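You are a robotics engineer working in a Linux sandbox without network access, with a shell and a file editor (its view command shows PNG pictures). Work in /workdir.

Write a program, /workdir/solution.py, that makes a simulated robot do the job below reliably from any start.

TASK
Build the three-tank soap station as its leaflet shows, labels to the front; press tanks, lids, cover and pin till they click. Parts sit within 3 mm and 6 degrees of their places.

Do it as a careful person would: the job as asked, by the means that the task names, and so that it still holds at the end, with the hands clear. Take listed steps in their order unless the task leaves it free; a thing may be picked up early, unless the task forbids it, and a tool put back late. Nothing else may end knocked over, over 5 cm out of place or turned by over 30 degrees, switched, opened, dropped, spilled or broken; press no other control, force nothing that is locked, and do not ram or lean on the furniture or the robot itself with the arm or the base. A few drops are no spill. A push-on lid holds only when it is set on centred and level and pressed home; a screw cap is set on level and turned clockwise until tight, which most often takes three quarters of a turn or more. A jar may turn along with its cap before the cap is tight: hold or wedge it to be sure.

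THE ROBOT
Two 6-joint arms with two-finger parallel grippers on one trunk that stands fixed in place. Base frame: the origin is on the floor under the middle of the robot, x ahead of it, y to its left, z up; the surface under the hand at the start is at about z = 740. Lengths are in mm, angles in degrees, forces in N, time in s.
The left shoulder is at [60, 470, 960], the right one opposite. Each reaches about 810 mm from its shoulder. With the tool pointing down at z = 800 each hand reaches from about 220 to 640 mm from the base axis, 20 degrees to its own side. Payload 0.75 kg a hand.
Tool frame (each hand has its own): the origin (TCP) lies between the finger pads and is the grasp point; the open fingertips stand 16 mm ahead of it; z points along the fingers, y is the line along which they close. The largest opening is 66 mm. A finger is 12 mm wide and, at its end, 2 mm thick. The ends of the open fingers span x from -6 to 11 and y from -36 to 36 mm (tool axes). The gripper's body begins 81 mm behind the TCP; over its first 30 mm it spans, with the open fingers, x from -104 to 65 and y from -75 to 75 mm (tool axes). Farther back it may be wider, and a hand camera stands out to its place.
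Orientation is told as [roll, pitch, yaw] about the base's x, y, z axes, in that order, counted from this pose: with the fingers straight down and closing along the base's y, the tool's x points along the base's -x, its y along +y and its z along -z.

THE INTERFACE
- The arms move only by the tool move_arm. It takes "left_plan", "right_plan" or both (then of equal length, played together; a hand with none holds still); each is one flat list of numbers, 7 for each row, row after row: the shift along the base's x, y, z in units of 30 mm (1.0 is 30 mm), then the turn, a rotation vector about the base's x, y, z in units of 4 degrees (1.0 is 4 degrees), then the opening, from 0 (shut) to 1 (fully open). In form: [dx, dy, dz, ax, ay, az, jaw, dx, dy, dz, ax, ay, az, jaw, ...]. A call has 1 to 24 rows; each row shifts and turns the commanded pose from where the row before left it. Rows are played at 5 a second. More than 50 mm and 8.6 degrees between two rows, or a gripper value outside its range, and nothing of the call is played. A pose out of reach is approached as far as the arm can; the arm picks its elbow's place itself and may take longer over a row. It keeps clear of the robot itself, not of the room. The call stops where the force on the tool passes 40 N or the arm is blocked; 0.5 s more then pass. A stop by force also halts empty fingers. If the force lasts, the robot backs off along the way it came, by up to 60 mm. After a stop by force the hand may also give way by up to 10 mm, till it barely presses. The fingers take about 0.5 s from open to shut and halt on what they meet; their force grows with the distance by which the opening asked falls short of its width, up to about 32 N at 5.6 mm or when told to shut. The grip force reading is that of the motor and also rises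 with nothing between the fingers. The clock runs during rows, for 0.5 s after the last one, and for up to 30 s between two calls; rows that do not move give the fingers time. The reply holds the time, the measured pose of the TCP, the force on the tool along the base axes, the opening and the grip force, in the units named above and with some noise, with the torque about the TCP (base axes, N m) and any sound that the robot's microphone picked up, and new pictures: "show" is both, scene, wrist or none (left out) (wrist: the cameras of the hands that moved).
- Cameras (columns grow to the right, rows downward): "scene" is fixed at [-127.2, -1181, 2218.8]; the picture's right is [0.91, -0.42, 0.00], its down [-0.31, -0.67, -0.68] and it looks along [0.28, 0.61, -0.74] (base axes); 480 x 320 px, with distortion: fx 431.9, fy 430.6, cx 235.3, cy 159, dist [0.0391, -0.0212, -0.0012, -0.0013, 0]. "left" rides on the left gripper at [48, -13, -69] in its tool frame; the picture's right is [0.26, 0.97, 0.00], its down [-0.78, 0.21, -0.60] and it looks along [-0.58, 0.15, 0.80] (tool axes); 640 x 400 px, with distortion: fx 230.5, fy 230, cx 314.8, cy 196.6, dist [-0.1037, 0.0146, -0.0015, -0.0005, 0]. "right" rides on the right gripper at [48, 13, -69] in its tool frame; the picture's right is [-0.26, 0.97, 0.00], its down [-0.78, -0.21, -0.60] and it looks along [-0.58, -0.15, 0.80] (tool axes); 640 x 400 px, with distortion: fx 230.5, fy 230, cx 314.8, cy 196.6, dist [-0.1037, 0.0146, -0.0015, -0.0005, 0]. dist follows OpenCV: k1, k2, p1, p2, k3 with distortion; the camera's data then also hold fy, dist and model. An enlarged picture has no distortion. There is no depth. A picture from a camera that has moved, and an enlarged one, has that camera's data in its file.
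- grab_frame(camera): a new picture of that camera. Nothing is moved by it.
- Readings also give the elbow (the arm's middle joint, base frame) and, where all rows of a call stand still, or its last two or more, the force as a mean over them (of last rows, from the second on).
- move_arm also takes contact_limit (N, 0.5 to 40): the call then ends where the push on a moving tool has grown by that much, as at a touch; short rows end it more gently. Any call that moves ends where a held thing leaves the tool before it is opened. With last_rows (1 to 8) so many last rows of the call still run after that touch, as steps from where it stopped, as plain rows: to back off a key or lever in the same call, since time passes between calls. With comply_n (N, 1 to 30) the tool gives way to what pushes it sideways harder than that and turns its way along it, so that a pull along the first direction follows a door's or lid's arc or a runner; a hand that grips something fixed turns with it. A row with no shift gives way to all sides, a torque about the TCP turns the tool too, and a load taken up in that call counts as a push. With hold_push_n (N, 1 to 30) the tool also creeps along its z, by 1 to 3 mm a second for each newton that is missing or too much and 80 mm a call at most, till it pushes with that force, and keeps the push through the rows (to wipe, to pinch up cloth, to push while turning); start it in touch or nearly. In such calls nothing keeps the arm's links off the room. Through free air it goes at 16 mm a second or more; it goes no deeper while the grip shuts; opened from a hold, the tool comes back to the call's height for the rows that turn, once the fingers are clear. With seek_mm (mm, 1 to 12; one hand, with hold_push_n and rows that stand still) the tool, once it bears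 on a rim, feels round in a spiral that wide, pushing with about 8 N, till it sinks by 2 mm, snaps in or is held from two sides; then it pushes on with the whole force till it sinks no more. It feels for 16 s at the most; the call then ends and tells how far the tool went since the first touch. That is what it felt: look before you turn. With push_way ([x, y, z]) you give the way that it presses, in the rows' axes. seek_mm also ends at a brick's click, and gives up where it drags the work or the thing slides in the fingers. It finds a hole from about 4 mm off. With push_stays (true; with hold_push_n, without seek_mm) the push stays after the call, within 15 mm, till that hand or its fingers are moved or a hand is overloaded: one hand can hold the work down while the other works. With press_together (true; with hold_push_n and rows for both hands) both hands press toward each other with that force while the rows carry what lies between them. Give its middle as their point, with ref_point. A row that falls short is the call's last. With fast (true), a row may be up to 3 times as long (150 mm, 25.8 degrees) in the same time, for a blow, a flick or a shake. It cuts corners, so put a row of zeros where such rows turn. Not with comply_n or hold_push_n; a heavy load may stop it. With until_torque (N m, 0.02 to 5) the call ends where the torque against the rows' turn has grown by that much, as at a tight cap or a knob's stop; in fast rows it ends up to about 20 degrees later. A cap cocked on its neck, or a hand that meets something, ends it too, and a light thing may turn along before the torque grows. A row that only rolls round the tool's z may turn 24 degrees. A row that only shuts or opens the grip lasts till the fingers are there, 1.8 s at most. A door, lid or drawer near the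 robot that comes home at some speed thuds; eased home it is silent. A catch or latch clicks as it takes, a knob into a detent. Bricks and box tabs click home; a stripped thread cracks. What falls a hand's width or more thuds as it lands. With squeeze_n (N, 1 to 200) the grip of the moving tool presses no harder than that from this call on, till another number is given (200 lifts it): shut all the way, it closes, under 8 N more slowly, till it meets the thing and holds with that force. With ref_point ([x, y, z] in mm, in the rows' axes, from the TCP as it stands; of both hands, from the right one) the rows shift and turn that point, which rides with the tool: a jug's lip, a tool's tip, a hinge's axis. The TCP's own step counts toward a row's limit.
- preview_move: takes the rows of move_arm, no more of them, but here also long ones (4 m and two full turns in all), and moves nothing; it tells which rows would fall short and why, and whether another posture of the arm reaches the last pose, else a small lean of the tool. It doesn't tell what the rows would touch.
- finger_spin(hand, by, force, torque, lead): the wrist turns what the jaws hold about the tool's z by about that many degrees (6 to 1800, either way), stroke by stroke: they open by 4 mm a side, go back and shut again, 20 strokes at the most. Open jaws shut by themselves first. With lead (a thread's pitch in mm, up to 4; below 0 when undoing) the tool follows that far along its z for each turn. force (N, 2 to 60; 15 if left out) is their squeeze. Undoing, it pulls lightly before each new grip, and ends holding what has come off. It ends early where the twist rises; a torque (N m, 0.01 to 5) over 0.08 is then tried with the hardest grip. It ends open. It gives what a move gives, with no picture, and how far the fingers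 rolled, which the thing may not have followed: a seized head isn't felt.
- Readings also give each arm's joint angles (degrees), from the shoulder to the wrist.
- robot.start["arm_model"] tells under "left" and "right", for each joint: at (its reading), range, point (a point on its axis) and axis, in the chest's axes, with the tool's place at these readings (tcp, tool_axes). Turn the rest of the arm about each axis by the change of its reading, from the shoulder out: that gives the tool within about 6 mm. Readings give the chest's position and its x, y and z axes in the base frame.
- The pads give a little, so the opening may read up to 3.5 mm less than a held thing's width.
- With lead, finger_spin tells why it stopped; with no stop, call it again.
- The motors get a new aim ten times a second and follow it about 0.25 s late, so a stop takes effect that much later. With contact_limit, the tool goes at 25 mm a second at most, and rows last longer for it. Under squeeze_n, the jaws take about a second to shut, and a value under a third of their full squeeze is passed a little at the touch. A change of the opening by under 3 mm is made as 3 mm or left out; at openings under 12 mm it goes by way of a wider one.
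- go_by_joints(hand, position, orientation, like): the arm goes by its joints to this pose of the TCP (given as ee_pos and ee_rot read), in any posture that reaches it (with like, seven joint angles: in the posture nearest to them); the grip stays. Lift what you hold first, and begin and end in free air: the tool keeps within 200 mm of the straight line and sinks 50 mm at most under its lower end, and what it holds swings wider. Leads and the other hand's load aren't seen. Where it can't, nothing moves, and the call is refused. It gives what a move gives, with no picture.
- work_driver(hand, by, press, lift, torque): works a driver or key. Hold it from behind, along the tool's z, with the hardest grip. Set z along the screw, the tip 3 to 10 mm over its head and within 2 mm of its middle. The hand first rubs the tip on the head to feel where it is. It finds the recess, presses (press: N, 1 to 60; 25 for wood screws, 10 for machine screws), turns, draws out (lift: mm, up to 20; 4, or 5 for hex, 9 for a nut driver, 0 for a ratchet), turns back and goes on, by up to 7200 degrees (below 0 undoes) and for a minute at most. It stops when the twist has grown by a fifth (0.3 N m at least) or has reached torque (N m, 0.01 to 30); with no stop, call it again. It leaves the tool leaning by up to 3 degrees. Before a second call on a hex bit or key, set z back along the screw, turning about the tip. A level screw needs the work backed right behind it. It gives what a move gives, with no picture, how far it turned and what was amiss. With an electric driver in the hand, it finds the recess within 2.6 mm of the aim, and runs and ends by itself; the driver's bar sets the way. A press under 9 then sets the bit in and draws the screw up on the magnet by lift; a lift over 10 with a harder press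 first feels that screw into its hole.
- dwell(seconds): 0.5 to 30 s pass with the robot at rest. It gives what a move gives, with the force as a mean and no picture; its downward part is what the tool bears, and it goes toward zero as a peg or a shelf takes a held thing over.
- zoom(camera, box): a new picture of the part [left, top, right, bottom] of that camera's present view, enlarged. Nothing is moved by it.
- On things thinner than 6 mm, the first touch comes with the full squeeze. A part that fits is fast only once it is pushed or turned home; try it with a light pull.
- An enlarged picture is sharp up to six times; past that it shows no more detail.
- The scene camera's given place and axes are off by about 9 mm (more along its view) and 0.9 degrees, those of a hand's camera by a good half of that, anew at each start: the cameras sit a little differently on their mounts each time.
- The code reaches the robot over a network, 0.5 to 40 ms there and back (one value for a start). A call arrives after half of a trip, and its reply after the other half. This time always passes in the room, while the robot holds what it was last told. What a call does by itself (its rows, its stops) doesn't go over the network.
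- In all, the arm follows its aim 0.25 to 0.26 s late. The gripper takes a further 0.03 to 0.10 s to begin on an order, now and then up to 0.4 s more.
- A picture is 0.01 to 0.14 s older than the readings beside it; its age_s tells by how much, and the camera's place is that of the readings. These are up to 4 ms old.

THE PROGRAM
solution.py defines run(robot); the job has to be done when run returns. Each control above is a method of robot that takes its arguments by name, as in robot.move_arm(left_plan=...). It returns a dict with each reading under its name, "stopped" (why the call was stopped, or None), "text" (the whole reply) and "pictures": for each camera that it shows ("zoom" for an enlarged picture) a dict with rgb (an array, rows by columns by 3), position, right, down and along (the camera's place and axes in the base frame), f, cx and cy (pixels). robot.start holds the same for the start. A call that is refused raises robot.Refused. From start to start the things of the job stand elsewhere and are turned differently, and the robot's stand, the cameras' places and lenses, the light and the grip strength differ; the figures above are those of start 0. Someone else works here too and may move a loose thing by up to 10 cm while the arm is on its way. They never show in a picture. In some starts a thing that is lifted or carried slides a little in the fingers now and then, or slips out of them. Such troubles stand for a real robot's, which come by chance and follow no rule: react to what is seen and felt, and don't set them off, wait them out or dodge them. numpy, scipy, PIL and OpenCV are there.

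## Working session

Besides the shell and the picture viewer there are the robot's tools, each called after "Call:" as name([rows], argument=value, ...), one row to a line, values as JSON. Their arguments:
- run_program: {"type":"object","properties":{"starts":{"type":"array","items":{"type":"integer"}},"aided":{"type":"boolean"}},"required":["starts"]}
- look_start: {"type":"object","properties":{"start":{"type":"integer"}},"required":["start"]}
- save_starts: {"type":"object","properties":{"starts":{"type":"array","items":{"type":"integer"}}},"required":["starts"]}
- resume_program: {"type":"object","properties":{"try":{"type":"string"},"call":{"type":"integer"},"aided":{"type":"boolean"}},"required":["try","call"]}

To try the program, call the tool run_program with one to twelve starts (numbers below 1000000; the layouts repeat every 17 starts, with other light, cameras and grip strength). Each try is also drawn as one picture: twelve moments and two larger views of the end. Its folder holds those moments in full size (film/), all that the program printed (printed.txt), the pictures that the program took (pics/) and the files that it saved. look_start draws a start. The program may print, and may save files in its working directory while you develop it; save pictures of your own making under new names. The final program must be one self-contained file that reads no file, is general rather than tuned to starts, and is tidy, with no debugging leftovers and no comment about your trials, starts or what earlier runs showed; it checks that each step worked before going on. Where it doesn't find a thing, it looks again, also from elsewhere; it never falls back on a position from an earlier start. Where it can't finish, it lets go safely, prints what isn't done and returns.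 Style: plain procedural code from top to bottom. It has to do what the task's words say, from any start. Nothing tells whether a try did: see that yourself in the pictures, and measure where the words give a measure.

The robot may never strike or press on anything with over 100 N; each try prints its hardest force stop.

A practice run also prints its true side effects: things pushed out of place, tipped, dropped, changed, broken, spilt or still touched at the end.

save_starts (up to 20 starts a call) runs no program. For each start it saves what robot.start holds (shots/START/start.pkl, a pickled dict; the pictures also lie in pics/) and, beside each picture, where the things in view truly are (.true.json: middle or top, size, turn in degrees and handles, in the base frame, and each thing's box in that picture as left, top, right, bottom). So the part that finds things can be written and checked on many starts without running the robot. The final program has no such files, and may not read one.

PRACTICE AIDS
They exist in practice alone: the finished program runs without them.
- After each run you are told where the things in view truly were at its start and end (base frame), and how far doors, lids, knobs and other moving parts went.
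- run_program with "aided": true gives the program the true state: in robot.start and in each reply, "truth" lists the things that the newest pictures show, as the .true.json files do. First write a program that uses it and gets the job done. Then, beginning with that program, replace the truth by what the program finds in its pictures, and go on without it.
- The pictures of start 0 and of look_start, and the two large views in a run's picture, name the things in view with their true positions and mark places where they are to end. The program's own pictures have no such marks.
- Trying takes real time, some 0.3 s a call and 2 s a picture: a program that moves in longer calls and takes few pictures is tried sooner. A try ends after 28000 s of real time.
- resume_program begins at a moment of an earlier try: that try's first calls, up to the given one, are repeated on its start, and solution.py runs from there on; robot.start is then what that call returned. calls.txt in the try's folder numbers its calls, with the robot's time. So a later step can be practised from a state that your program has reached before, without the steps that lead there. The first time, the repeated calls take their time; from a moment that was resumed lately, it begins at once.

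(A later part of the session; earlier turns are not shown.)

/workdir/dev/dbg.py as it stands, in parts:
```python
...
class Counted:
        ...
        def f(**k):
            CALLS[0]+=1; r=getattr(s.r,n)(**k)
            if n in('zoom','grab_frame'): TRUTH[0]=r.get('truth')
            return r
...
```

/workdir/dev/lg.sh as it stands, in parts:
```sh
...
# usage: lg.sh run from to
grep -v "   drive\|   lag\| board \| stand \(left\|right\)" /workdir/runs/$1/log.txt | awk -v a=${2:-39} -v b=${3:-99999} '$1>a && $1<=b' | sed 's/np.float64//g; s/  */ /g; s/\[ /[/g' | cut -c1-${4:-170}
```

Call:
run_program(starts=[17,19,22,24,25,26], aided=true)

```text
start 17: the program ran to its end; ended at 1448 s after 953 calls; force stops 0; side effects: none; picture: runs/026_start17/film.png
truly, at the start (base frame, mm): drip pan middle [532.0, 197.0, 758.0], turned -83.0 degrees; pump unit middle [295.0, 305.0, 778.0], turned -90.0 degrees; green push plate middle [383.0, 103.0, 771.0], turned 71.0 degrees; pump unit middle [343.0, 286.0, 776.0], turned -89.0 degrees; orange push plate middle [383.0, 310.0, 772.0], turned -90.0 degrees; pump unit middle [329.0, 155.0, 776.0], turned -94.0 degrees; blue push plate middle [418.0, 220.0, 768.0], turned 157.0 degrees; soap tank middle [530.0, -469.0, 774.0], turned 152.0 degrees; soap lid middle [425.0, -330.0, 758.0], turned -90.0 degrees; lotion tank middle [540.0, -240.0, 799.0], turned -90.0 degrees; lotion lid middle [408.0, -415.0, 758.0], turned 35.0 degrees; gel tank middle [540.0, -330.0, 799.0], turned -90.0 degrees; gel lid middle [340.0, -178.0, 758.0], turned 74.0 degrees; top cover middle [315.0, -330.0, 772.0], turned -90.0 degrees; lock pin middle [399.0, -226.0, 756.0], turned 42.0 degrees; tank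 stand middle [445.0, -50.0, 850.0], turned -90.0 degrees
truly, at the end (base frame, mm): drip pan middle [428.0, -49.0, 768.0], turned -90.0 degrees; green push plate middle [413.0, 11.0, 818.0], turned -90.0 degrees; orange push plate middle [413.0, -50.0, 818.0], turned -90.0 degrees; blue push plate middle [414.0, -109.0, 818.0], turned -90.0 degrees; soap tank middle [450.0, 11.0, 881.0], turned -90.0 degrees; lotion tank middle [450.0, -49.0, 881.0], turned -90.0 degrees; gel tank middle [451.0, -109.0, 881.0], turned -90.0 degrees; gel lid middle [451.0, -109.0, 933.0], turned 90.0 degrees; top cover middle [450.0, -49.0, 956.0], turned 90.0 degrees; lock pin middle [450.0, -49.0, 981.0], turned 90.0 degrees
something has been moved
The soap station is built.
calls 953 cpu 175 t 1448.4

start 19: the program ran to its end; ended at 1543 s after 1024 calls; force stops 0; side effects: none; picture: runs/026_start19/film.png
truly, at the start (base frame, mm): drip pan middle [559.0, 240.0, 758.0], turned -90.0 degrees; pump unit middle [345.0, 305.0, 778.0], turned -90.0 degrees; green push plate middle [433.0, 150.0, 772.0], turned -90.0 degrees; pump unit middle [395.0, 235.0, 776.0], turned 69.0 degrees; orange push plate middle [433.0, 310.0, 772.0], turned -90.0 degrees; pump unit middle [477.0, 225.0, 776.0], turned 94.0 degrees; blue push plate middle [348.0, 366.0, 768.0], turned -176.0 degrees; soap tank middle [605.0, -440.0, 773.0], turned -178.0 degrees; soap lid middle [475.0, -330.0, 758.0], turned -90.0 degrees; lotion tank middle [590.0, -240.0, 799.0], turned -90.0 degrees; lotion lid middle [527.0, -432.0, 758.0], turned -161.0 degrees; gel tank middle [590.0, -330.0, 799.0], turned -90.0 degrees; gel lid middle [324.0, -114.0, 758.0], turned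 53.0 degrees; top cover middle [365.0, -330.0, 772.0], turned -90.0 degrees; lock pin middle [295.0, -302.0, 748.0], turned 33.0 degrees; tank stand middle [495.0, -50.0, 850.0], turned -90.0 degrees
truly, at the end (base frame, mm): drip pan middle [480.0, -51.0, 768.0], turned -90.0 degrees; green push plate middle [463.0, 9.0, 818.0], turned -90.0 degrees; orange push plate middle [463.0, -50.0, 818.0], turned -90.0 degrees; blue push plate middle [463.0, -111.0, 818.0], turned -90.0 degrees; soap tank middle [500.0, 10.0, 881.0], turned -90.0 degrees; soap lid middle [500.0, 10.0, 933.0], turned -90.0 degrees; lotion tank middle [500.0, -50.0, 881.0], turned -90.0 degrees; lotion lid middle [500.0, -50.0, 933.0], turned -90.0 degrees; gel tank middle [500.0, -110.0, 881.0], turned -90.0 degrees; gel lid middle [500.0, -110.0, 933.0], turned -90.0 degrees; top cover middle [500.0, -50.0, 956.0], turned 90.0 degrees; lock pin middle [500.0, -50.0, 981.0], turned 93.0 degrees
something has been moved
the stand is not seen where it was
the stand is not seen where it was
The soap station is built.
calls 1024 cpu 193 t 1542.6

start 22: the program ran to its end; ended at 1550 s after 1044 calls; force stops 0; side effects: none; picture: runs/026_start22/film.png
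truly, at the start (base frame, mm): drip pan middle [559.0, 240.0, 758.0], turned -90.0 degrees; pump unit middle [396.0, 251.0, 776.0], turned -96.0 degrees; green push plate middle [469.0, 154.0, 768.0], turned -69.0 degrees; pump unit middle [345.0, 230.0, 778.0], turned -90.0 degrees; orange push plate middle [472.0, 265.0, 768.0], turned -87.0 degrees; pump unit middle [403.0, 334.0, 776.0], turned 24.0 degrees; blue push plate middle [392.0, 153.0, 768.0], turned 121.0 degrees; soap tank middle [605.0, -464.0, 773.0], turned 34.0 degrees; soap lid middle [504.0, -328.0, 758.0], turned 160.0 degrees; lotion tank middle [613.0, -243.0, 773.0], turned -36.0 degrees; lotion lid middle [531.0, -421.0, 758.0], turned 89.0 degrees; gel tank middle [590.0, -330.0, 799.0], turned -90.0 degrees; gel lid middle [369.0, -36.0, 758.0], turned -93.0 degrees; top cover middle [365.0, -330.0, 772.0], turned -90.0 degrees; lock pin middle [372.0, 65.0, 756.0], turned -59.0 degrees; tank stand middle [495.0, -50.0, 850.0], turned -90.0 degrees
truly, at the end (base frame, mm): drip pan middle [477.0, -50.0, 768.0], turned -90.0 degrees; green push plate middle [464.0, 10.0, 818.0], turned -90.0 degrees; orange push plate middle [464.0, -49.0, 818.0], turned -90.0 degrees; blue push plate middle [464.0, -110.0, 818.0], turned -90.0 degrees; soap tank middle [501.0, 11.0, 881.0], turned -91.0 degrees; soap lid middle [501.0, 11.0, 933.0], turned -90.0 degrees; lotion tank middle [501.0, -49.0, 881.0], turned -90.0 degrees; lotion lid middle [501.0, -49.0, 933.0], turned 90.0 degrees; gel tank middle [501.0, -109.0, 881.0], turned -90.0 degrees; gel lid middle [501.0, -109.0, 933.0], turned -90.0 degrees; top cover middle [501.0, -49.0, 956.0], turned -90.0 degrees
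something has been moved
The soap station is built.
calls 1044 cpu 190 t 1549.5

start 24: the program ran to its end; ended at 2303 s after 1300 calls; force stops 1, the hardest at 42 N; side effects: none; picture: runs/026_start24/film.png
truly, at the start (base frame, mm): drip pan middle [516.0, 358.0, 758.0], turned -83.0 degrees; pump unit middle [384.0, 296.0, 776.0], turned -19.0 degrees; green push plate middle [461.0, 121.0, 769.0], turned 24.0 degrees; pump unit middle [384.0, 244.0, 776.0], turned -117.0 degrees; orange push plate middle [433.0, 310.0, 772.0], turned -90.0 degrees; pump unit middle [512.0, 185.0, 776.0], turned 21.0 degrees; blue push plate middle [627.0, 215.0, 768.0], turned -64.0 degrees; soap tank middle [590.0, -420.0, 799.0], turned -90.0 degrees; soap lid middle [524.0, -344.0, 758.0], turned 173.0 degrees; lotion tank middle [577.0, -246.0, 773.0], turned 20.0 degrees; lotion lid middle [449.0, -332.0, 758.0], turned -70.0 degrees; gel tank middle [590.0, -330.0, 799.0], turned -90.0 degrees; gel lid middle [385.0, -102.0, 758.0], turned 168.0 degrees; top cover middle [365.0, -330.0, 772.0], turned -90.0 degrees; lock pin middle [413.0, -219.0, 756.0], turned 89.0 degrees; tank stand middle [495.0, -50.0, 850.0], turned -90.0 degrees
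truly, at the end (base frame, mm): drip pan middle [477.0, -50.0, 768.0], turned -90.0 degrees; green push plate middle [463.0, 10.0, 818.0], turned -90.0 degrees; orange push plate middle [463.0, -50.0, 818.0], turned -90.0 degrees; pump unit middle [500.0, -51.0, 822.0], turned 92.0 degrees; blue push plate middle [463.0, -110.0, 818.0], turned -90.0 degrees; soap tank middle [500.0, 9.0, 881.0], turned -90.0 degrees; soap lid middle [500.0, 9.0, 933.0], turned -90.0 degrees; lotion tank middle [775.0, -58.0, 763.0], turned 89.0 degrees; lotion lid middle [485.0, -53.0, 852.0], turned 90.0 degrees; gel tank middle [500.0, -111.0, 881.0], turned -90.0 degrees; gel lid middle [500.0, -111.0, 933.0], turned -90.0 degrees; top cover middle [365.0, -330.0, 772.0], turned -90.0 degrees; lock pin middle [413.0, -219.0, 756.0], turned 89.0 degrees
the stand is not seen where it was
the gel tank does not sit in its place
the lotion lid does not sit in its place
the right arm stopped: stopped in row 2 (right hand): the force on the tool passed its limit at 42 N (the readings are from after the stop); the commanded pose is now the measured one
the stand is not seen where it was
the lotion lid does not lie as it did
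the lotion lid is not where it seemed to be
the lotion lid is not found
the lotion lid is not found
the lotion lid is not found
the lotion lid could not be fitted
Not fitted: lotion lid, top cover, lock pin
calls 1300 cpu 330 t 2302.7

start 25: the program ran to its end; ended at 1404 s after 910 calls; force stops 0; side effects: none; picture: runs/026_start25/film.png
truly, at the start (base frame, mm): drip pan middle [509.0, 290.0, 758.0], turned -90.0 degrees; pump unit middle [295.0, 355.0, 778.0], turned -90.0 degrees; green push plate middle [423.0, 184.0, 760.0], turned 124.0 degrees; pump unit middle [295.0, 280.0, 778.0], turned -90.0 degrees; orange push plate middle [415.0, 368.0, 768.0], turned 129.0 degrees; pump unit middle [419.0, 279.0, 776.0], turned 82.0 degrees; blue push plate middle [445.0, 424.0, 758.0], turned -174.0 degrees; soap lid middle [425.0, -280.0, 758.0], turned -90.0 degrees; lotion tank middle [540.0, -190.0, 799.0], turned -90.0 degrees; lotion lid middle [413.0, -388.0, 758.0], turned -64.0 degrees; gel tank middle [540.0, -280.0, 799.0], turned -90.0 degrees; gel lid middle [288.0, -64.0, 758.0], turned 49.0 degrees; top cover middle [315.0, -280.0, 772.0], turned -90.0 degrees; lock pin middle [446.0, -162.0, 756.0], turned -28.0 degrees; tank stand middle [445.0, 0.0, 850.0], turned -90.0 degrees; dispenser board middle [420.0, 0.0, 762.0], turned -90.0 degrees
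truly, at the end (base frame, mm): drip pan middle [426.0, -1.0, 768.0], turned -90.0 degrees; green push plate middle [413.0, 59.0, 818.0], turned -90.0 degrees; orange push plate middle [413.0, -1.0, 818.0], turned -90.0 degrees; blue push plate middle [413.0, -60.0, 818.0], turned -90.0 degrees; soap tank middle [450.0, 60.0, 881.0], turned -90.0 degrees; soap lid middle [450.0, 60.0, 933.0], turned -90.0 degrees; lotion tank middle [450.0, 0.0, 881.0], turned -90.0 degrees; lotion lid middle [450.0, 0.0, 933.0], turned -90.0 degrees; gel tank middle [450.0, -60.0, 881.0], turned -90.0 degrees; gel lid middle [450.0, -60.0, 933.0], turned -90.0 degrees; top cover middle [450.0, 0.0, 956.0], turned 90.0 degrees; lock pin middle [450.0, 0.0, 981.0], turned 91.0 degrees
something has been moved
something has been moved
The soap station is built.
calls 910 cpu 158 t 1403.8

start 26: the program ran to its end; ended at 1329 s after 700 calls; force stops 0; side effects: none; picture: runs/026_start26/film.png
truly, at the start (base frame, mm): drip pan middle [609.0, 240.0, 758.0], turned -90.0 degrees; pump unit middle [450.0, 291.0, 776.0], turned 49.0 degrees; green push plate middle [475.0, 101.0, 768.0], turned -15.0 degrees; pump unit middle [395.0, 230.0, 778.0], turned -90.0 degrees; orange push plate middle [515.0, 318.0, 768.0], turned 52.0 degrees; pump unit middle [383.0, 352.0, 776.0], turned -44.0 degrees; blue push plate middle [524.0, 168.0, 768.0], turned 16.0 degrees; soap tank middle [640.0, -420.0, 799.0], turned -90.0 degrees; soap lid middle [525.0, -330.0, 758.0], turned -90.0 degrees; lotion tank middle [624.0, -195.0, 773.0], turned -3.0 degrees; lotion lid middle [559.0, -412.0, 758.0], turned -170.0 degrees; gel tank middle [640.0, -330.0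, 799.0], turned -90.0 degrees; gel lid middle [356.0, -343.0, 758.0], turned -101.0 degrees; top cover middle [445.0, -416.0, 768.0], turned -87.0 degrees; lock pin middle [562.0, -181.0, 756.0], turned 172.0 degrees; tank stand middle [545.0, -50.0, 850.0], turned -90.0 degrees
truly, at the end (base frame, mm): drip pan middle [528.0, -50.0, 768.0], turned -90.0 degrees; green push plate middle [513.0, 11.0, 818.0], turned -90.0 degrees; pump unit middle [550.0, 10.0, 822.0], turned -132.0 degrees; orange push plate middle [513.0, -50.0, 818.0], turned -90.0 degrees; blue push plate middle [513.0, -110.0, 818.0], turned -90.0 degrees; soap tank middle [640.0, -420.0, 799.0], turned -90.0 degrees; soap lid middle [525.0, -330.0, 758.0], turned -90.0 degrees; lotion tank middle [550.0, -50.0, 881.0], turned -90.0 degrees; lotion lid middle [559.0, -412.0, 758.0], turned -170.0 degrees; gel tank middle [550.0, -110.0, 881.0], turned -89.0 degrees; gel lid middle [356.0, -343.0, 757.0], turned -100.0 degrees; top cover middle [446.0, -416.0, 768.0], turned -88.0 degrees; lock pin middle [562.0, -181.0, 756.0], turned 172.0 degrees
no grip takes the soap tank to its seat
no grip takes the soap tank to its seat
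no grip takes the soap tank to its seat
no grip takes the soap tank to its seat
no grip takes the soap tank to its seat
no grip takes the soap tank to its seat
the soap tank could not be fitted
Not fitted: soap tank, lotion lid, soap lid, gel lid, top cover, lock pin
calls 700 cpu 430 t 1329.2
```

```bash
cd /workdir; cat > dev/f.sh <<'EOF'
#!/bin/bash
# usage: f.sh run from to [exclude]
awk -v a=$2 -v b=$3 '$1>=a && $1<=b' /workdir/runs/$1/log.txt | grep -v "   drive\|   lag\| board ${4:+\|$4}" | sed 's/np.float64//g; s/  */ /g; s/\[ /[/g; s/-0\. /0 /g; s/0\. /0 /g' | cut -c1-${W:-135}
EOF
chmod +x dev/f.sh; grep "CHECKPOINT\|TROUBLE\| plan " runs/026_start24/log.txt | sed 's/np.float64//g' | cut -c1-110 | awk '$1>450' | head -30; grep "stand \(left\|right\)" runs/026_start19/log.txt | awk '$4>0 && $4<0.3'; grep TROUBLE runs/026_start19/log.txt
```

```text
464 CHECKPOINT lotion tank
481 plan lotion tank [('right', (52.0), 180, 90), ('right', (52.0), 120, 0), ('right', (46.0), 150, 0)]
506 plan lotion tank [('right', (52.0), 120, 0), ('right', (46.0), 150, 0)]
529 plan lotion tank [('right', (46.0), 150, 0)]
580 CHECKPOINT soap tank
586 plan soap tank [('right', (2.3), 150, 0)]
624 CHECKPOINT gel tank
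630 plan gel tank [('right', (46.0), 170, 0)]
715 TROUBLE the gel tank does not sit in its place
715 CHECKPOINT gel tank
721 plan gel tank [('right', (46.0), 160, 0)]
760 CHECKPOINT lotion lid
767 plan lotion lid [('right', (46.0), 150, 0)]
829 TROUBLE the lotion lid does not sit in its place
829 CHECKPOINT soap lid
836 plan soap lid [('right', (46.0), 140, 0)]
900 CHECKPOINT gel lid
907 plan gel lid [('right', (46.0), 160, 0)]
974 CHECKPOINT lotion lid
979 plan lotion lid [('right', (52.0), 150, 0), ('right', (46.0), 150, 0)]
985 TROUBLE the lotion lid does not lie as it did
985 CHECKPOINT lotion lid
996 TROUBLE the lotion lid is not where it seemed to be
996 CHECKPOINT lotion lid
1101 TROUBLE the lotion lid is not found
1101 CHECKPOINT lotion lid
1199 TROUBLE the lotion lid is not found
1199 CHECKPOINT lotion lid
1297 TROUBLE the lotion lid is not found
1300 CHECKPOINT end
542 stand right 0.14 550 [ 0.   0.1 -0.5 -0.   0.1 -0. ] [0.5 0.5 0.5 0.1 0.1 0.1]
557 stand right 0.1 534 [-0.5  0.5 -0.2 -0.   0.1 -0. ] [0.5 0.5 0.5 0.1 0.1 0.1]
502 TROUBLE something has been moved
557 TROUBLE the stand is not seen where it was
```

```bash
cd /workdir; dev/f.sh 026_start24 540 832 "above\|at grip\|width" | awk '$1<582 || $1>636' | cut -c1-115
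```

```text
540 push 1.0 [-0.3 0.5 -1. 0.2 0 0.1] [-1. -1.4 -3.6] 45.1
542 load lotion tank 0.26 420 [2.4 1.1 1. -0.5 -0.2 -0.3] 0.25 [1.2 2.3 0.1 -1.1 -1.2 -0.8] 
542 truth lotion tank [-0.7 0.1 0.3] tilt 1.0 179 yaw -0.1 off [-6.5 -2.5 0 ]
547 stand right 0.46 1321 [-0.8 0.1 0.7 0 -0.1 0 ] [0.6 0.6 0.5 0.1 0.1 0.1]
547 load lotion tank 0.24 840 [2.3 1.9 0.9 -1. -0.3 -0.6] 0.21 [-1.4 -2.2 -1.4 1.7 -3.2 0 ] 
547 truth lotion tank [-0.6 0.2 0.5] tilt 0.5 180 yaw -0.0 off [-6.7 -2.6 0 ]
550 stand right 0.47 874 [-0.1 0 0.6 0 -0.1 0.1] [0.5 0.5 0.5 0.1 0.1 0.1]
550 load lotion tank 0.25 840 [2.7 1.3 1.2 -0.6 -0.1 -0.3] 0.25 [2.6 1.9 1. -0.9 -0.2 -0.6] 
550 truth lotion tank [0 -0.1 0 ] tilt 0.5 179 yaw -0.1 off [-6.7 -2.6 0 ]
555 push 1.5 [0.1 0.1 0.5 0 -0.1 0 ] [3. 1.7 1.9] 45.1
556 push 2.0 [-0.5 -0.1 -0.3 -0.1 -0.1 0.2] [3.4 0.3 5.9] 45.1
557 push 5 [-0.5 0.3 -0.5 0 0 0.2] [4.3 3.9 3.3] 45.1
558 push 10 [-0.6 0.2 0 0 -0.1 0.3] [0.5 -3.6 13.2] 45.1
559 push 15 [-0.4 0.8 0 0.2 -0.1 0.2] [-3.7 -1.3 10.8] 45.1
560 push 20 [-0.7 0.7 0.2 0.1 -0.1 0.3] [1. -0.8 20.6] 45.1
561 push 24 [-0.6 0.7 0.3 0.3 0 0.2] [-3.4 -1.6 21.9] 45.1
562 push 27 [-0.7 0.7 0.5 0.4 0 0.2] [-6.6 -2.1 22.4] 45.1
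563 push 30 [-1.2 0.7 0.7 0.5 0.1 0.1] [-0.4 -1.5 31.2] 45.1
565 push 5 [-0.6 1.4 -0.4 0.1 0.2 0 ] [7.9 4.8 4.3] 45.1
566 push 10 [-1.8 -0.1 0.2 0.1 0.1 -0.1] [-8.4 -7.8 11.7] 45.1
567 push 15 [-1.8 0.1 0.2 0.1 0.1 0.1] [0.5 1.1 12.7] 45.1
568 push 20 [-1.8 0 0.3 0.1 0.2 0.1] [6.1 5.7 22.5] 45.1
569 push 24 [-1.9 0 0.5 0.1 0.2 0.2] [5.8 5.5 24.1] 45.1
570 push 27 [-1.8 0.2 0.6 0.2 0.2 0.2] [1.3 2. 25.1] 45.1
571 push 30 [-1.9 0.2 0.7 0.2 0.2 0.2] [2.5 2.9 28.4] 45.1
580 stand right 0.51 1879 [1.3 -0.1 0.4 0.1 -0.1 0.2] [1.1 1.2 0.5 0.1 0.1 0.4]
580 seat lotion tank 0.34 1618 255 [1.3 -0.1 0 0.1 -0.2 -0.1] [-0.7 -0.1 0.5]
580 truth lotion tank [0.4 -0.3 0.3] tilt 0.2 180 yaw -0.2 off [-5.8 -2.8 0 ]
580 CHECKPOINT soap tank
643 push 1.0 [0.8 0 -1.2 0 0 -0.2] [-2.2 0.3 -4.1] 45.1
645 load gel tank 0.44 549 [2.3 1. -0.3 -0.6 1.4 0.2] 0.26 [-12.3 1.2 0.6 -0.7 -6.5 0.7] 
645 truth gel tank [-2.9 -0.5 -0.7] tilt 0.5 1 yaw -0.3 off [-5.8 -3. 0 ]
650 stand right 0.38 986 [-1.3 -0.1 -0.2 0.1 0.1 -0.1] [0.7 0.7 0.6 0.1 0.1 0.1]
650 load gel tank 0.38 1098 [-11.7 0.8 0.2 -0.5 -6.4 0.4] 0.39 [-12.2 0.8 0.9 -0.5 -6.4 1. ] SLID
650 truth gel tank [-0.3 -8.1 -5.2] tilt 7.8 0 yaw -0.7 off [-6.3 -3. 0 ]
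654 stand right 0.15 455 [0.4 -0.8 -0.3 0 0 0.1] [0.5 0.5 0.5 0.1 0.1 0.1]
661 find stand 0.33 0.33 1782 [-0.2 0 -0.2 0 0 0 ]
664 find stand 0.36 0.36 1720 [-0.3 0 -0.3 0 0.1 0.1]
664 stand left 0.4 1449 [0.2 0.1 -0.2 0 0 0 ] [2.1 2.1 0.5 0.1 0.1 0.7]
669 stand right 0.31 1207 [-0.8 0 -0.1 0 0 0 ] [0.8 0.8 0.6 0.1 0.1 0.2]
669 load gel tank 0.31 1098 [-0.1 -0.3 0.1 0.3 0 -0.1] 0.31 [-0.1 -0.4 0.1 0.3 0 -0.2] 
669 truth gel tank [0.3 -7.7 -6.8] tilt 0.3 8 yaw -1.0 off [-6.7 -3.1 0 ]
670 HEARD ['heard: thud'] None
672 stand right 0.23 672 [0.4 0 -0.4 -0.1 0 -0.1] [0.5 0.5 0.6 0.1 0.1 0.1]
672 load gel tank 0.31 1100 [-0.2 -0.3 -0.1 0.3 -0.1 0 ] 0.32 [0.8 -0.3 -3.3 0.2 0 -0.2] 
672 truth gel tank [-0.4 -7.5 -6.4] tilt 0.3 8 yaw -0.4 off [-6.6 -3. 0 ]
677 push 1.5 [0.1 -2.1 -4.5 -0.6 0 0.1] [4. 2.3 14.9] 44.8
678 push 4.0 [0.2 -2.1 -4.4 -0.7 0 0.1] [-4. -2.4 12.1] 44.8
682 push 1.5 [-0.2 -0.9 -3.9 -0.5 -0.1 0.2] [2.3 0.7 11.7] 44.8
683 push 2.0 [-0.6 -3.1 -11.2 -1.3 0.3 0.2] [2.2 3. 18. ] 45.1
684 push 5 [-0.1 -3.2 -2.2 -0.8 0.3 0.1] [-5.4 -2.7 5.6] 44.8
685 push 10 [-0.1 -2.8 -1.7 -0.5 0.2 0 ] [-4. 0.3 11.7] 44.8
686 push 15 [0.2 -2. -1.9 -0.2 0.2 -0.2] [-4. -1. 12.7] 45.1
687 push 20 [-0.1 -2.1 -1.7 -0.2 0.2 0 ] [3.3 2.5 21.5] 44.8
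688 push 24 [-0.1 -2.5 -1.8 -0.2 0.3 -0.1] [5.4 6.1 30.5] 45.1
689 push 27 [0.2 -2.9 -1.8 -0.3 0.5 0 ] [1.8 2.9 31.1] 44.8
690 push 30 [0.5 -2.8 -1.4 -0.2 0.5 -0.2] [-3.3 1.1 31.9] 44.8
692 push 5 [0.1 -0.7 -1.7 -0.3 -0.1 0.2] [-5.5 -3.1 7. ] 44.8
693 push 10 [-0.1 -0.9 -1.7 -0.2 0 0 ] [-1.1 -0.1 16.7] 44.8
694 push 15 [0 -0.6 -2. -0.1 0 -0.1] [-4.7 -0.8 13.3] 44.8
695 push 20 [-0.1 -0.7 -1.8 -0.1 0 -0.2] [2.1 2. 23. ] 44.8
696 push 24 [-0.3 -0.9 -1.5 -0.1 0.1 -0.1] [-0.1 1.4 27.4] 44.8
697 push 27 [-0.3 -0.8 -1.9 0 0.1 -0.1] [-0.7 1.1 29.1] 44.8
698 push 30 [-0.1 -1.7 -1.6 -0.1 0.2 -0.1] [5. 6.1 35.8] 44.8
707 stand right 0.42 1764 [0.8 0.1 -0.4 0 0 0.2] [1.1 1.2 0.6 0.1 0.1 0.4]
707 seat gel tank 0.35 1526 261 [-0.7 7.1 15. -0.2 0.3 0.5] [0.9 0.2 -0.7]
707 truth gel tank [1.6 0.5 -1.9] tilt 0.4 0 yaw -0.4 off [-5.8 -2.8 0 ]
711 stand right 0.39 1456 [0.8 0 0.8 0 -0.1 0 ] [0.5 0.5 0.6 0.1 0.1 0.1]
711 seat gel tank 0.42 1494 358 [-0.1 6.6 15. 0 0.2 -0.8] [1. -0.2 -0.5]
711 truth gel tank [2.1 -0.6 -1.7] tilt 0.2 0 yaw -1.6 off [-5.7 -2.7 0 ]
715 stand right 0.34 2065 [-1.7 1. -0.8 -0.1 0 -0.1] [0.6 0.5 0.5 0.1 0.1 0.1]
715 seat gel tank 0.35 1342 241 [-0.8 7.2 15.7 -0.2 0.2 0.8] [0.6 0.6 -0.7]
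715 truth gel tank [1. 1. -1.3] tilt 0.3 0 yaw -0.3 off [-5.8 -2.6 0 ]
715 TROUBLE the gel tank does not sit in its place
715 CHECKPOINT gel tank
721 inspect gel tank 2 0.41 324 414 22 0
721 plan gel tank [('right', (46.0), 160, 0)]
725 stand right 0.37 390 [-0.8 0.6 0.6 0 0 0 ] [0.7 0.6 0.5 0.1 0.1 0.1]
726 take gel tank 0.53 328 [-0.3 0.5 -0.7 0.2 0 -0.1]
726 truth gel tank [-0.3 1.1 -0.8] tilt 0.2 0 yaw -0.2 off [-6. -2.3 0 ]
731 push 1.0 [0.4 1.3 2.8 0.3 0 -0.2] [-0.7 0 -4.7] 45.1
733 load gel tank 0.53 428 [0.8 -0.4 -0.1 0.3 0.1 -0.1] 0.53 [0.7 -0.7 -0.1 0.5 0.1 -0.2] 
733 truth gel tank [-0.3 1.4 -0.3] tilt 0.8 1 yaw -0.1 off [-6. -2.3 0 ]
737 stand right 0.37 1185 [-0.5 0.3 -0.7 0 0.1 0 ] [0.5 0.5 0.5 0.1 0.1 0.1]
737 load gel tank 0.38 1106 [1.3 -0.6 -0.2 0.4 0.5 -0.4] 0.38 [1.3 -0.7 -0.2 0.4 0.5 -0.5] 
737 truth gel tank [-0.3 1.3 -0.7] tilt 0.3 0 yaw 0.1 off [-6.2 -2.2 0 ]
740 stand right 0.39 749 [-0.1 0.2 0.1 0.1 0.1 -0.1] [0.5 0.5 0.5 0.1 0.1 0.1]
740 load gel tank 0.42 608 [0.4 -0.2 0.1 0.2 -0.1 -0.1] 0.4 [0.7 -0.1 -0.1 0.1 0.1 0 ] 
740 truth gel tank [0.3 0.7 -0.4] tilt 0.4 0 yaw -0.4 off [-6.2 -2.2 0 ]
745 push 1.5 [0.8 0.4 3.3 0.2 -0.2 -0.3] [2.3 1.5 2. ] 45.1
746 push 2.0 [0.1 0 -0.6 0.2 -0.1 -0.2] [3.1 0.9 8.2] 45.1
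747 push 5 [0.1 0 -0.9 0 -0.1 -0.1] [5.9 3.2 6. ] 45.1
748 push 10 [0.1 0.1 -0.7 -0.1 0.1 0.1] [4.3 2.2 7.3] 45.1
749 push 15 [0.1 0.1 -0.2 0.1 0.2 -0.1] [-1.6 -0.7 15.6] 45.1
750 HEARD ['heard: snap'] None
750 push 20 [-0.4 0.3 0.9 0.1 0.2 -0.1] [3.8 4.3 21.5] 44.8
760 stand right 0.35 1418 [0.4 -0.1 -0.6 -0.1 0 -0.1] [1.1 1.2 0.6 0.1 0.1 0.4]
760 seat gel tank 0.34 1618 258 [0.5 0.1 0.2 0 -0.3 0.1] [-0.1 0 0.1]
760 truth gel tank [0.1 0.1 0.1] tilt 0.3 0 yaw -0.1 off [-5.7 -2. 0 ]
760 CHECKPOINT lotion lid
767 inspect lotion lid 2 0.5 155 155 47 1
767 plan lotion lid [('right', (46.0), 150, 0)]
772 stand right 0.47 20 [0.1 -0.7 -0.7 0 0 0 ] [0.6 0.5 0.5 0.1 0.1 0.1]
773 take lotion lid 0.85 132 [0.1 -1.1 -0.6 0 0.1 0.4]
773 truth lotion lid [-1.4 -0.5 -0.1] tilt 0.1 0 yaw 0.1 off [-5.8 -2.4 0 ]
780 push 1.0 [-0.3 -0.9 -0.7 -0.2 0.3 0.2] [4.3 2.4 -3.1] 44.8
782 load lotion lid 0.64 131 [0.3 0.2 -0.5 -0.1 0.1 0.1] 0.64 [0.5 0.3 -0.5 -0.3 0.7 0.1] 
782 truth lotion lid [-1.9 -0.7 -0.8] tilt 0.4 0 yaw -0.2 off [-5.8 -2.4 0 ]
787 stand right 0.44 1501 [-1.3 -0.8 -0.2 0 0.1 0 ] [0.7 0.7 0.5 0.1 0.1 0.1]
787 load lotion lid 0.67 263 [0.5 0.3 -0.4 -0.2 0 0.1] 0.67 [0.5 0.4 -0.5 -0.6 0.1 -0.1] 
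787 truth lotion lid [-0.1 0.3 -0.3] tilt 0.4 0 yaw 0.1 off [-6.1 -2.8 0 ]
790 stand right 0.6 533 [-0.2 -0.7 -0.1 -0.1 0 0 ] [0.5 0.5 0.5 0.1 0.1 0.1]
790 load lotion lid 0.55 264 [0.3 0.3 -0.5 -0.2 0.2 0.1] 0.55 [0.4 0.4 -0.5 -0.8 0.7 -0.2] 
790 truth lotion lid [-0.4 -0.1 -1. ] tilt 0.1 0 yaw 0.0 off [-6.2 -2.9 0 ]
794 push 1.5 [0.8 2.2 4. 0.2 -0.2 0 ] [3. 1.9 2.1] 44.8
795 push 2.0 [1.5 1.3 5.4 0.4 -0.7 0.1] [-4.4 -3.5 -1.3] 44.8
796 push 5 [0.6 1.4 4.6 0.4 -0.4 0.1] [-4.1 -2. -2.5] 44.8
797 push 10 [0.6 2.2 5.1 0.7 -0.3 -0.2] [-4.3 -4.2 -0.8] 44.8
798 push 15 [1. 4.9 23.8 2.4 -1.7 -0.2] [-1. -0.7 0.6] 44.8
799 push 20 [1.9 7.5 36.9 3.6 -2.5 -0.3] [-1.1 -0.3 0.8] 44.8
800 HEARD ['heard: pop'] None
800 push 24 [3.6 8. 46.1 4.2 -3.1 -0.6] [-1.8 -0.2 0.7] 44.8
801 push 27 [5.6 9.5 60.2 5.5 -4. -0.8] [6.6 4.2 1. ] 44.8
802 push 30 [6.7 9.5 68.4 5.8 -4.6 -0.8] [6.4 5. 0.6] 44.8
804 push 5 [1.8 0.7 13.7 0.8 -1.3 -0.2] [0.2 0.6 -1.6] 44.8
805 push 10 [0.8 3.5 15. 1.7 -0.9 -0.3] [-4.6 -2.4 -1.3] 44.8
806 push 15 [2.3 5.2 23.1 2.2 -1.3 -0.5] [2.3 1.8 2.5] 44.8
807 push 20 [3.4 8. 37.7 3.6 -2.5 -0.4] [3.4 2.6 2. ] 44.8
808 push 24 [5.8 9.7 56.5 4.9 -4.1 -0.7] [1.4 2.1 -1. ] 44.8
809 push 27 [6.3 10 67.5 5.5 -4.5 -0.7] [8.4 7.8 -0.7] 44.8
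810 push 30 [7.3 9.9 68.2 5.4 -4.5 -1. ] [8.6 8. 5.2] 44.8
821 stand right 0.32 2274 [0.7 -0.3 0.7 0 -0.1 0.2] [1.1 1.2 0.5 0.1 0.1 0.4]
821 seat lotion lid 0.11 348 -19 [-10.7 -9.2 -65.8 -3.9 5. -0.8] [-23.6 -5.3 18.2]
821 truth lotion lid [-18.6 -11.9 32.9] tilt 6.4 36 yaw -0.6 off [-5.8 -2.4 0 ]
825 stand right 0.36 2010 [0.4 0.1 0.1 0 0 0 ] [0.5 0.6 0.5 0.1 0.1 0.1]
825 seat lotion lid 0.14 368 -22 [-1.3 2.3 -8.2 -1.2 -2.4 -1.5] [-1.4 0.3 0.7]
825 truth lotion lid [11.9 4.8 73. ] tilt 2.7 36 yaw -1.5 off [-5.7 -2.4 0 ]
829 stand right 0.39 2407 [0.1 0 0.5 0 0 0.1] [0.6 0.6 0.5 0.1 0.1 0.1]
829 seat lotion lid 0.05 240 -35 [-8.9 -10.5 -66.8 -5.4 4.8 1.2] [-22. -16.9 34.1]
829 truth lotion lid [-15.2 -24.7 47.7] tilt 7.2 36 yaw 1.5 off [-5.6 -2.3 0 ]
829 TROUBLE the lotion lid does not sit in its place
829 CHECKPOINT soap lid
```

```bash
cd /workdir; ls; wc -l src/*; ls dev runs | head -100
```

```text
dev
pics
runs
shots
solution.py
src
src_bak_021
src_bak_024
start0
   213 src/10_geom.py
   102 src/20_shapes.py
    65 src/25_arm.py
   285 src/30_vision.py
   171 src/40_motion.py
   119 src/45_calib.py
   159 src/50_route.py
    88 src/55_kinds.py
   394 src/60_find.py
   280 src/70_plan.py
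   467 src/80_work.py
    35 src/90_main.py
  2378 total
dev:
V1.pkl
ba_stand.py
body.py
build.py
cal1.py
cal2.py
cal3.py
dbg.py
e1.py
ed.py
f.sh
finger.pkl
fit_board.py
fit_cover.py
fit_finger.py
fit_finger0.py
fit_finger2.py
fit_parts.py
fit_parts2.py
fit_pin.py
fit_stand.py
fr.py
lg.sh
lib.py
m.png
m1.png
mont.py
mos.png
mos.py
ortho.py
plat.py
s_T.pkl
s_corr.pkl
scenes.png
t1.py
t_collect.py
t_find.py
t_motion.py
t_plan.py
t_plan2.py
t_stop.py
t_survey.py
t_top.py
t_why.py
t_work.py
t_x.py
truths.py
v1.py
v2.py
v3.py
v4.py
v5.py
v6.py
v7.py
xlib.py

runs:
002_start1
003_start1
004_start1
005_start1
006_start2
007_start11
008_start7
009_start1
009_start11
009_start8
010_start1
011_start1
012_start11
012_start3
013_start3
014_start1
014_start3
014_start4
014_start9
015_start0
015_start8
016_start0
017_start0
018_start0
019_start0
020_start1
020_start16
020_start3
020_start4
021_start1
021_start16
021_start3
021_start4
022_start0
023_start0
024_start1
024_start16
024_start3
024_start4
024_start6
025_start16
025_start3
```

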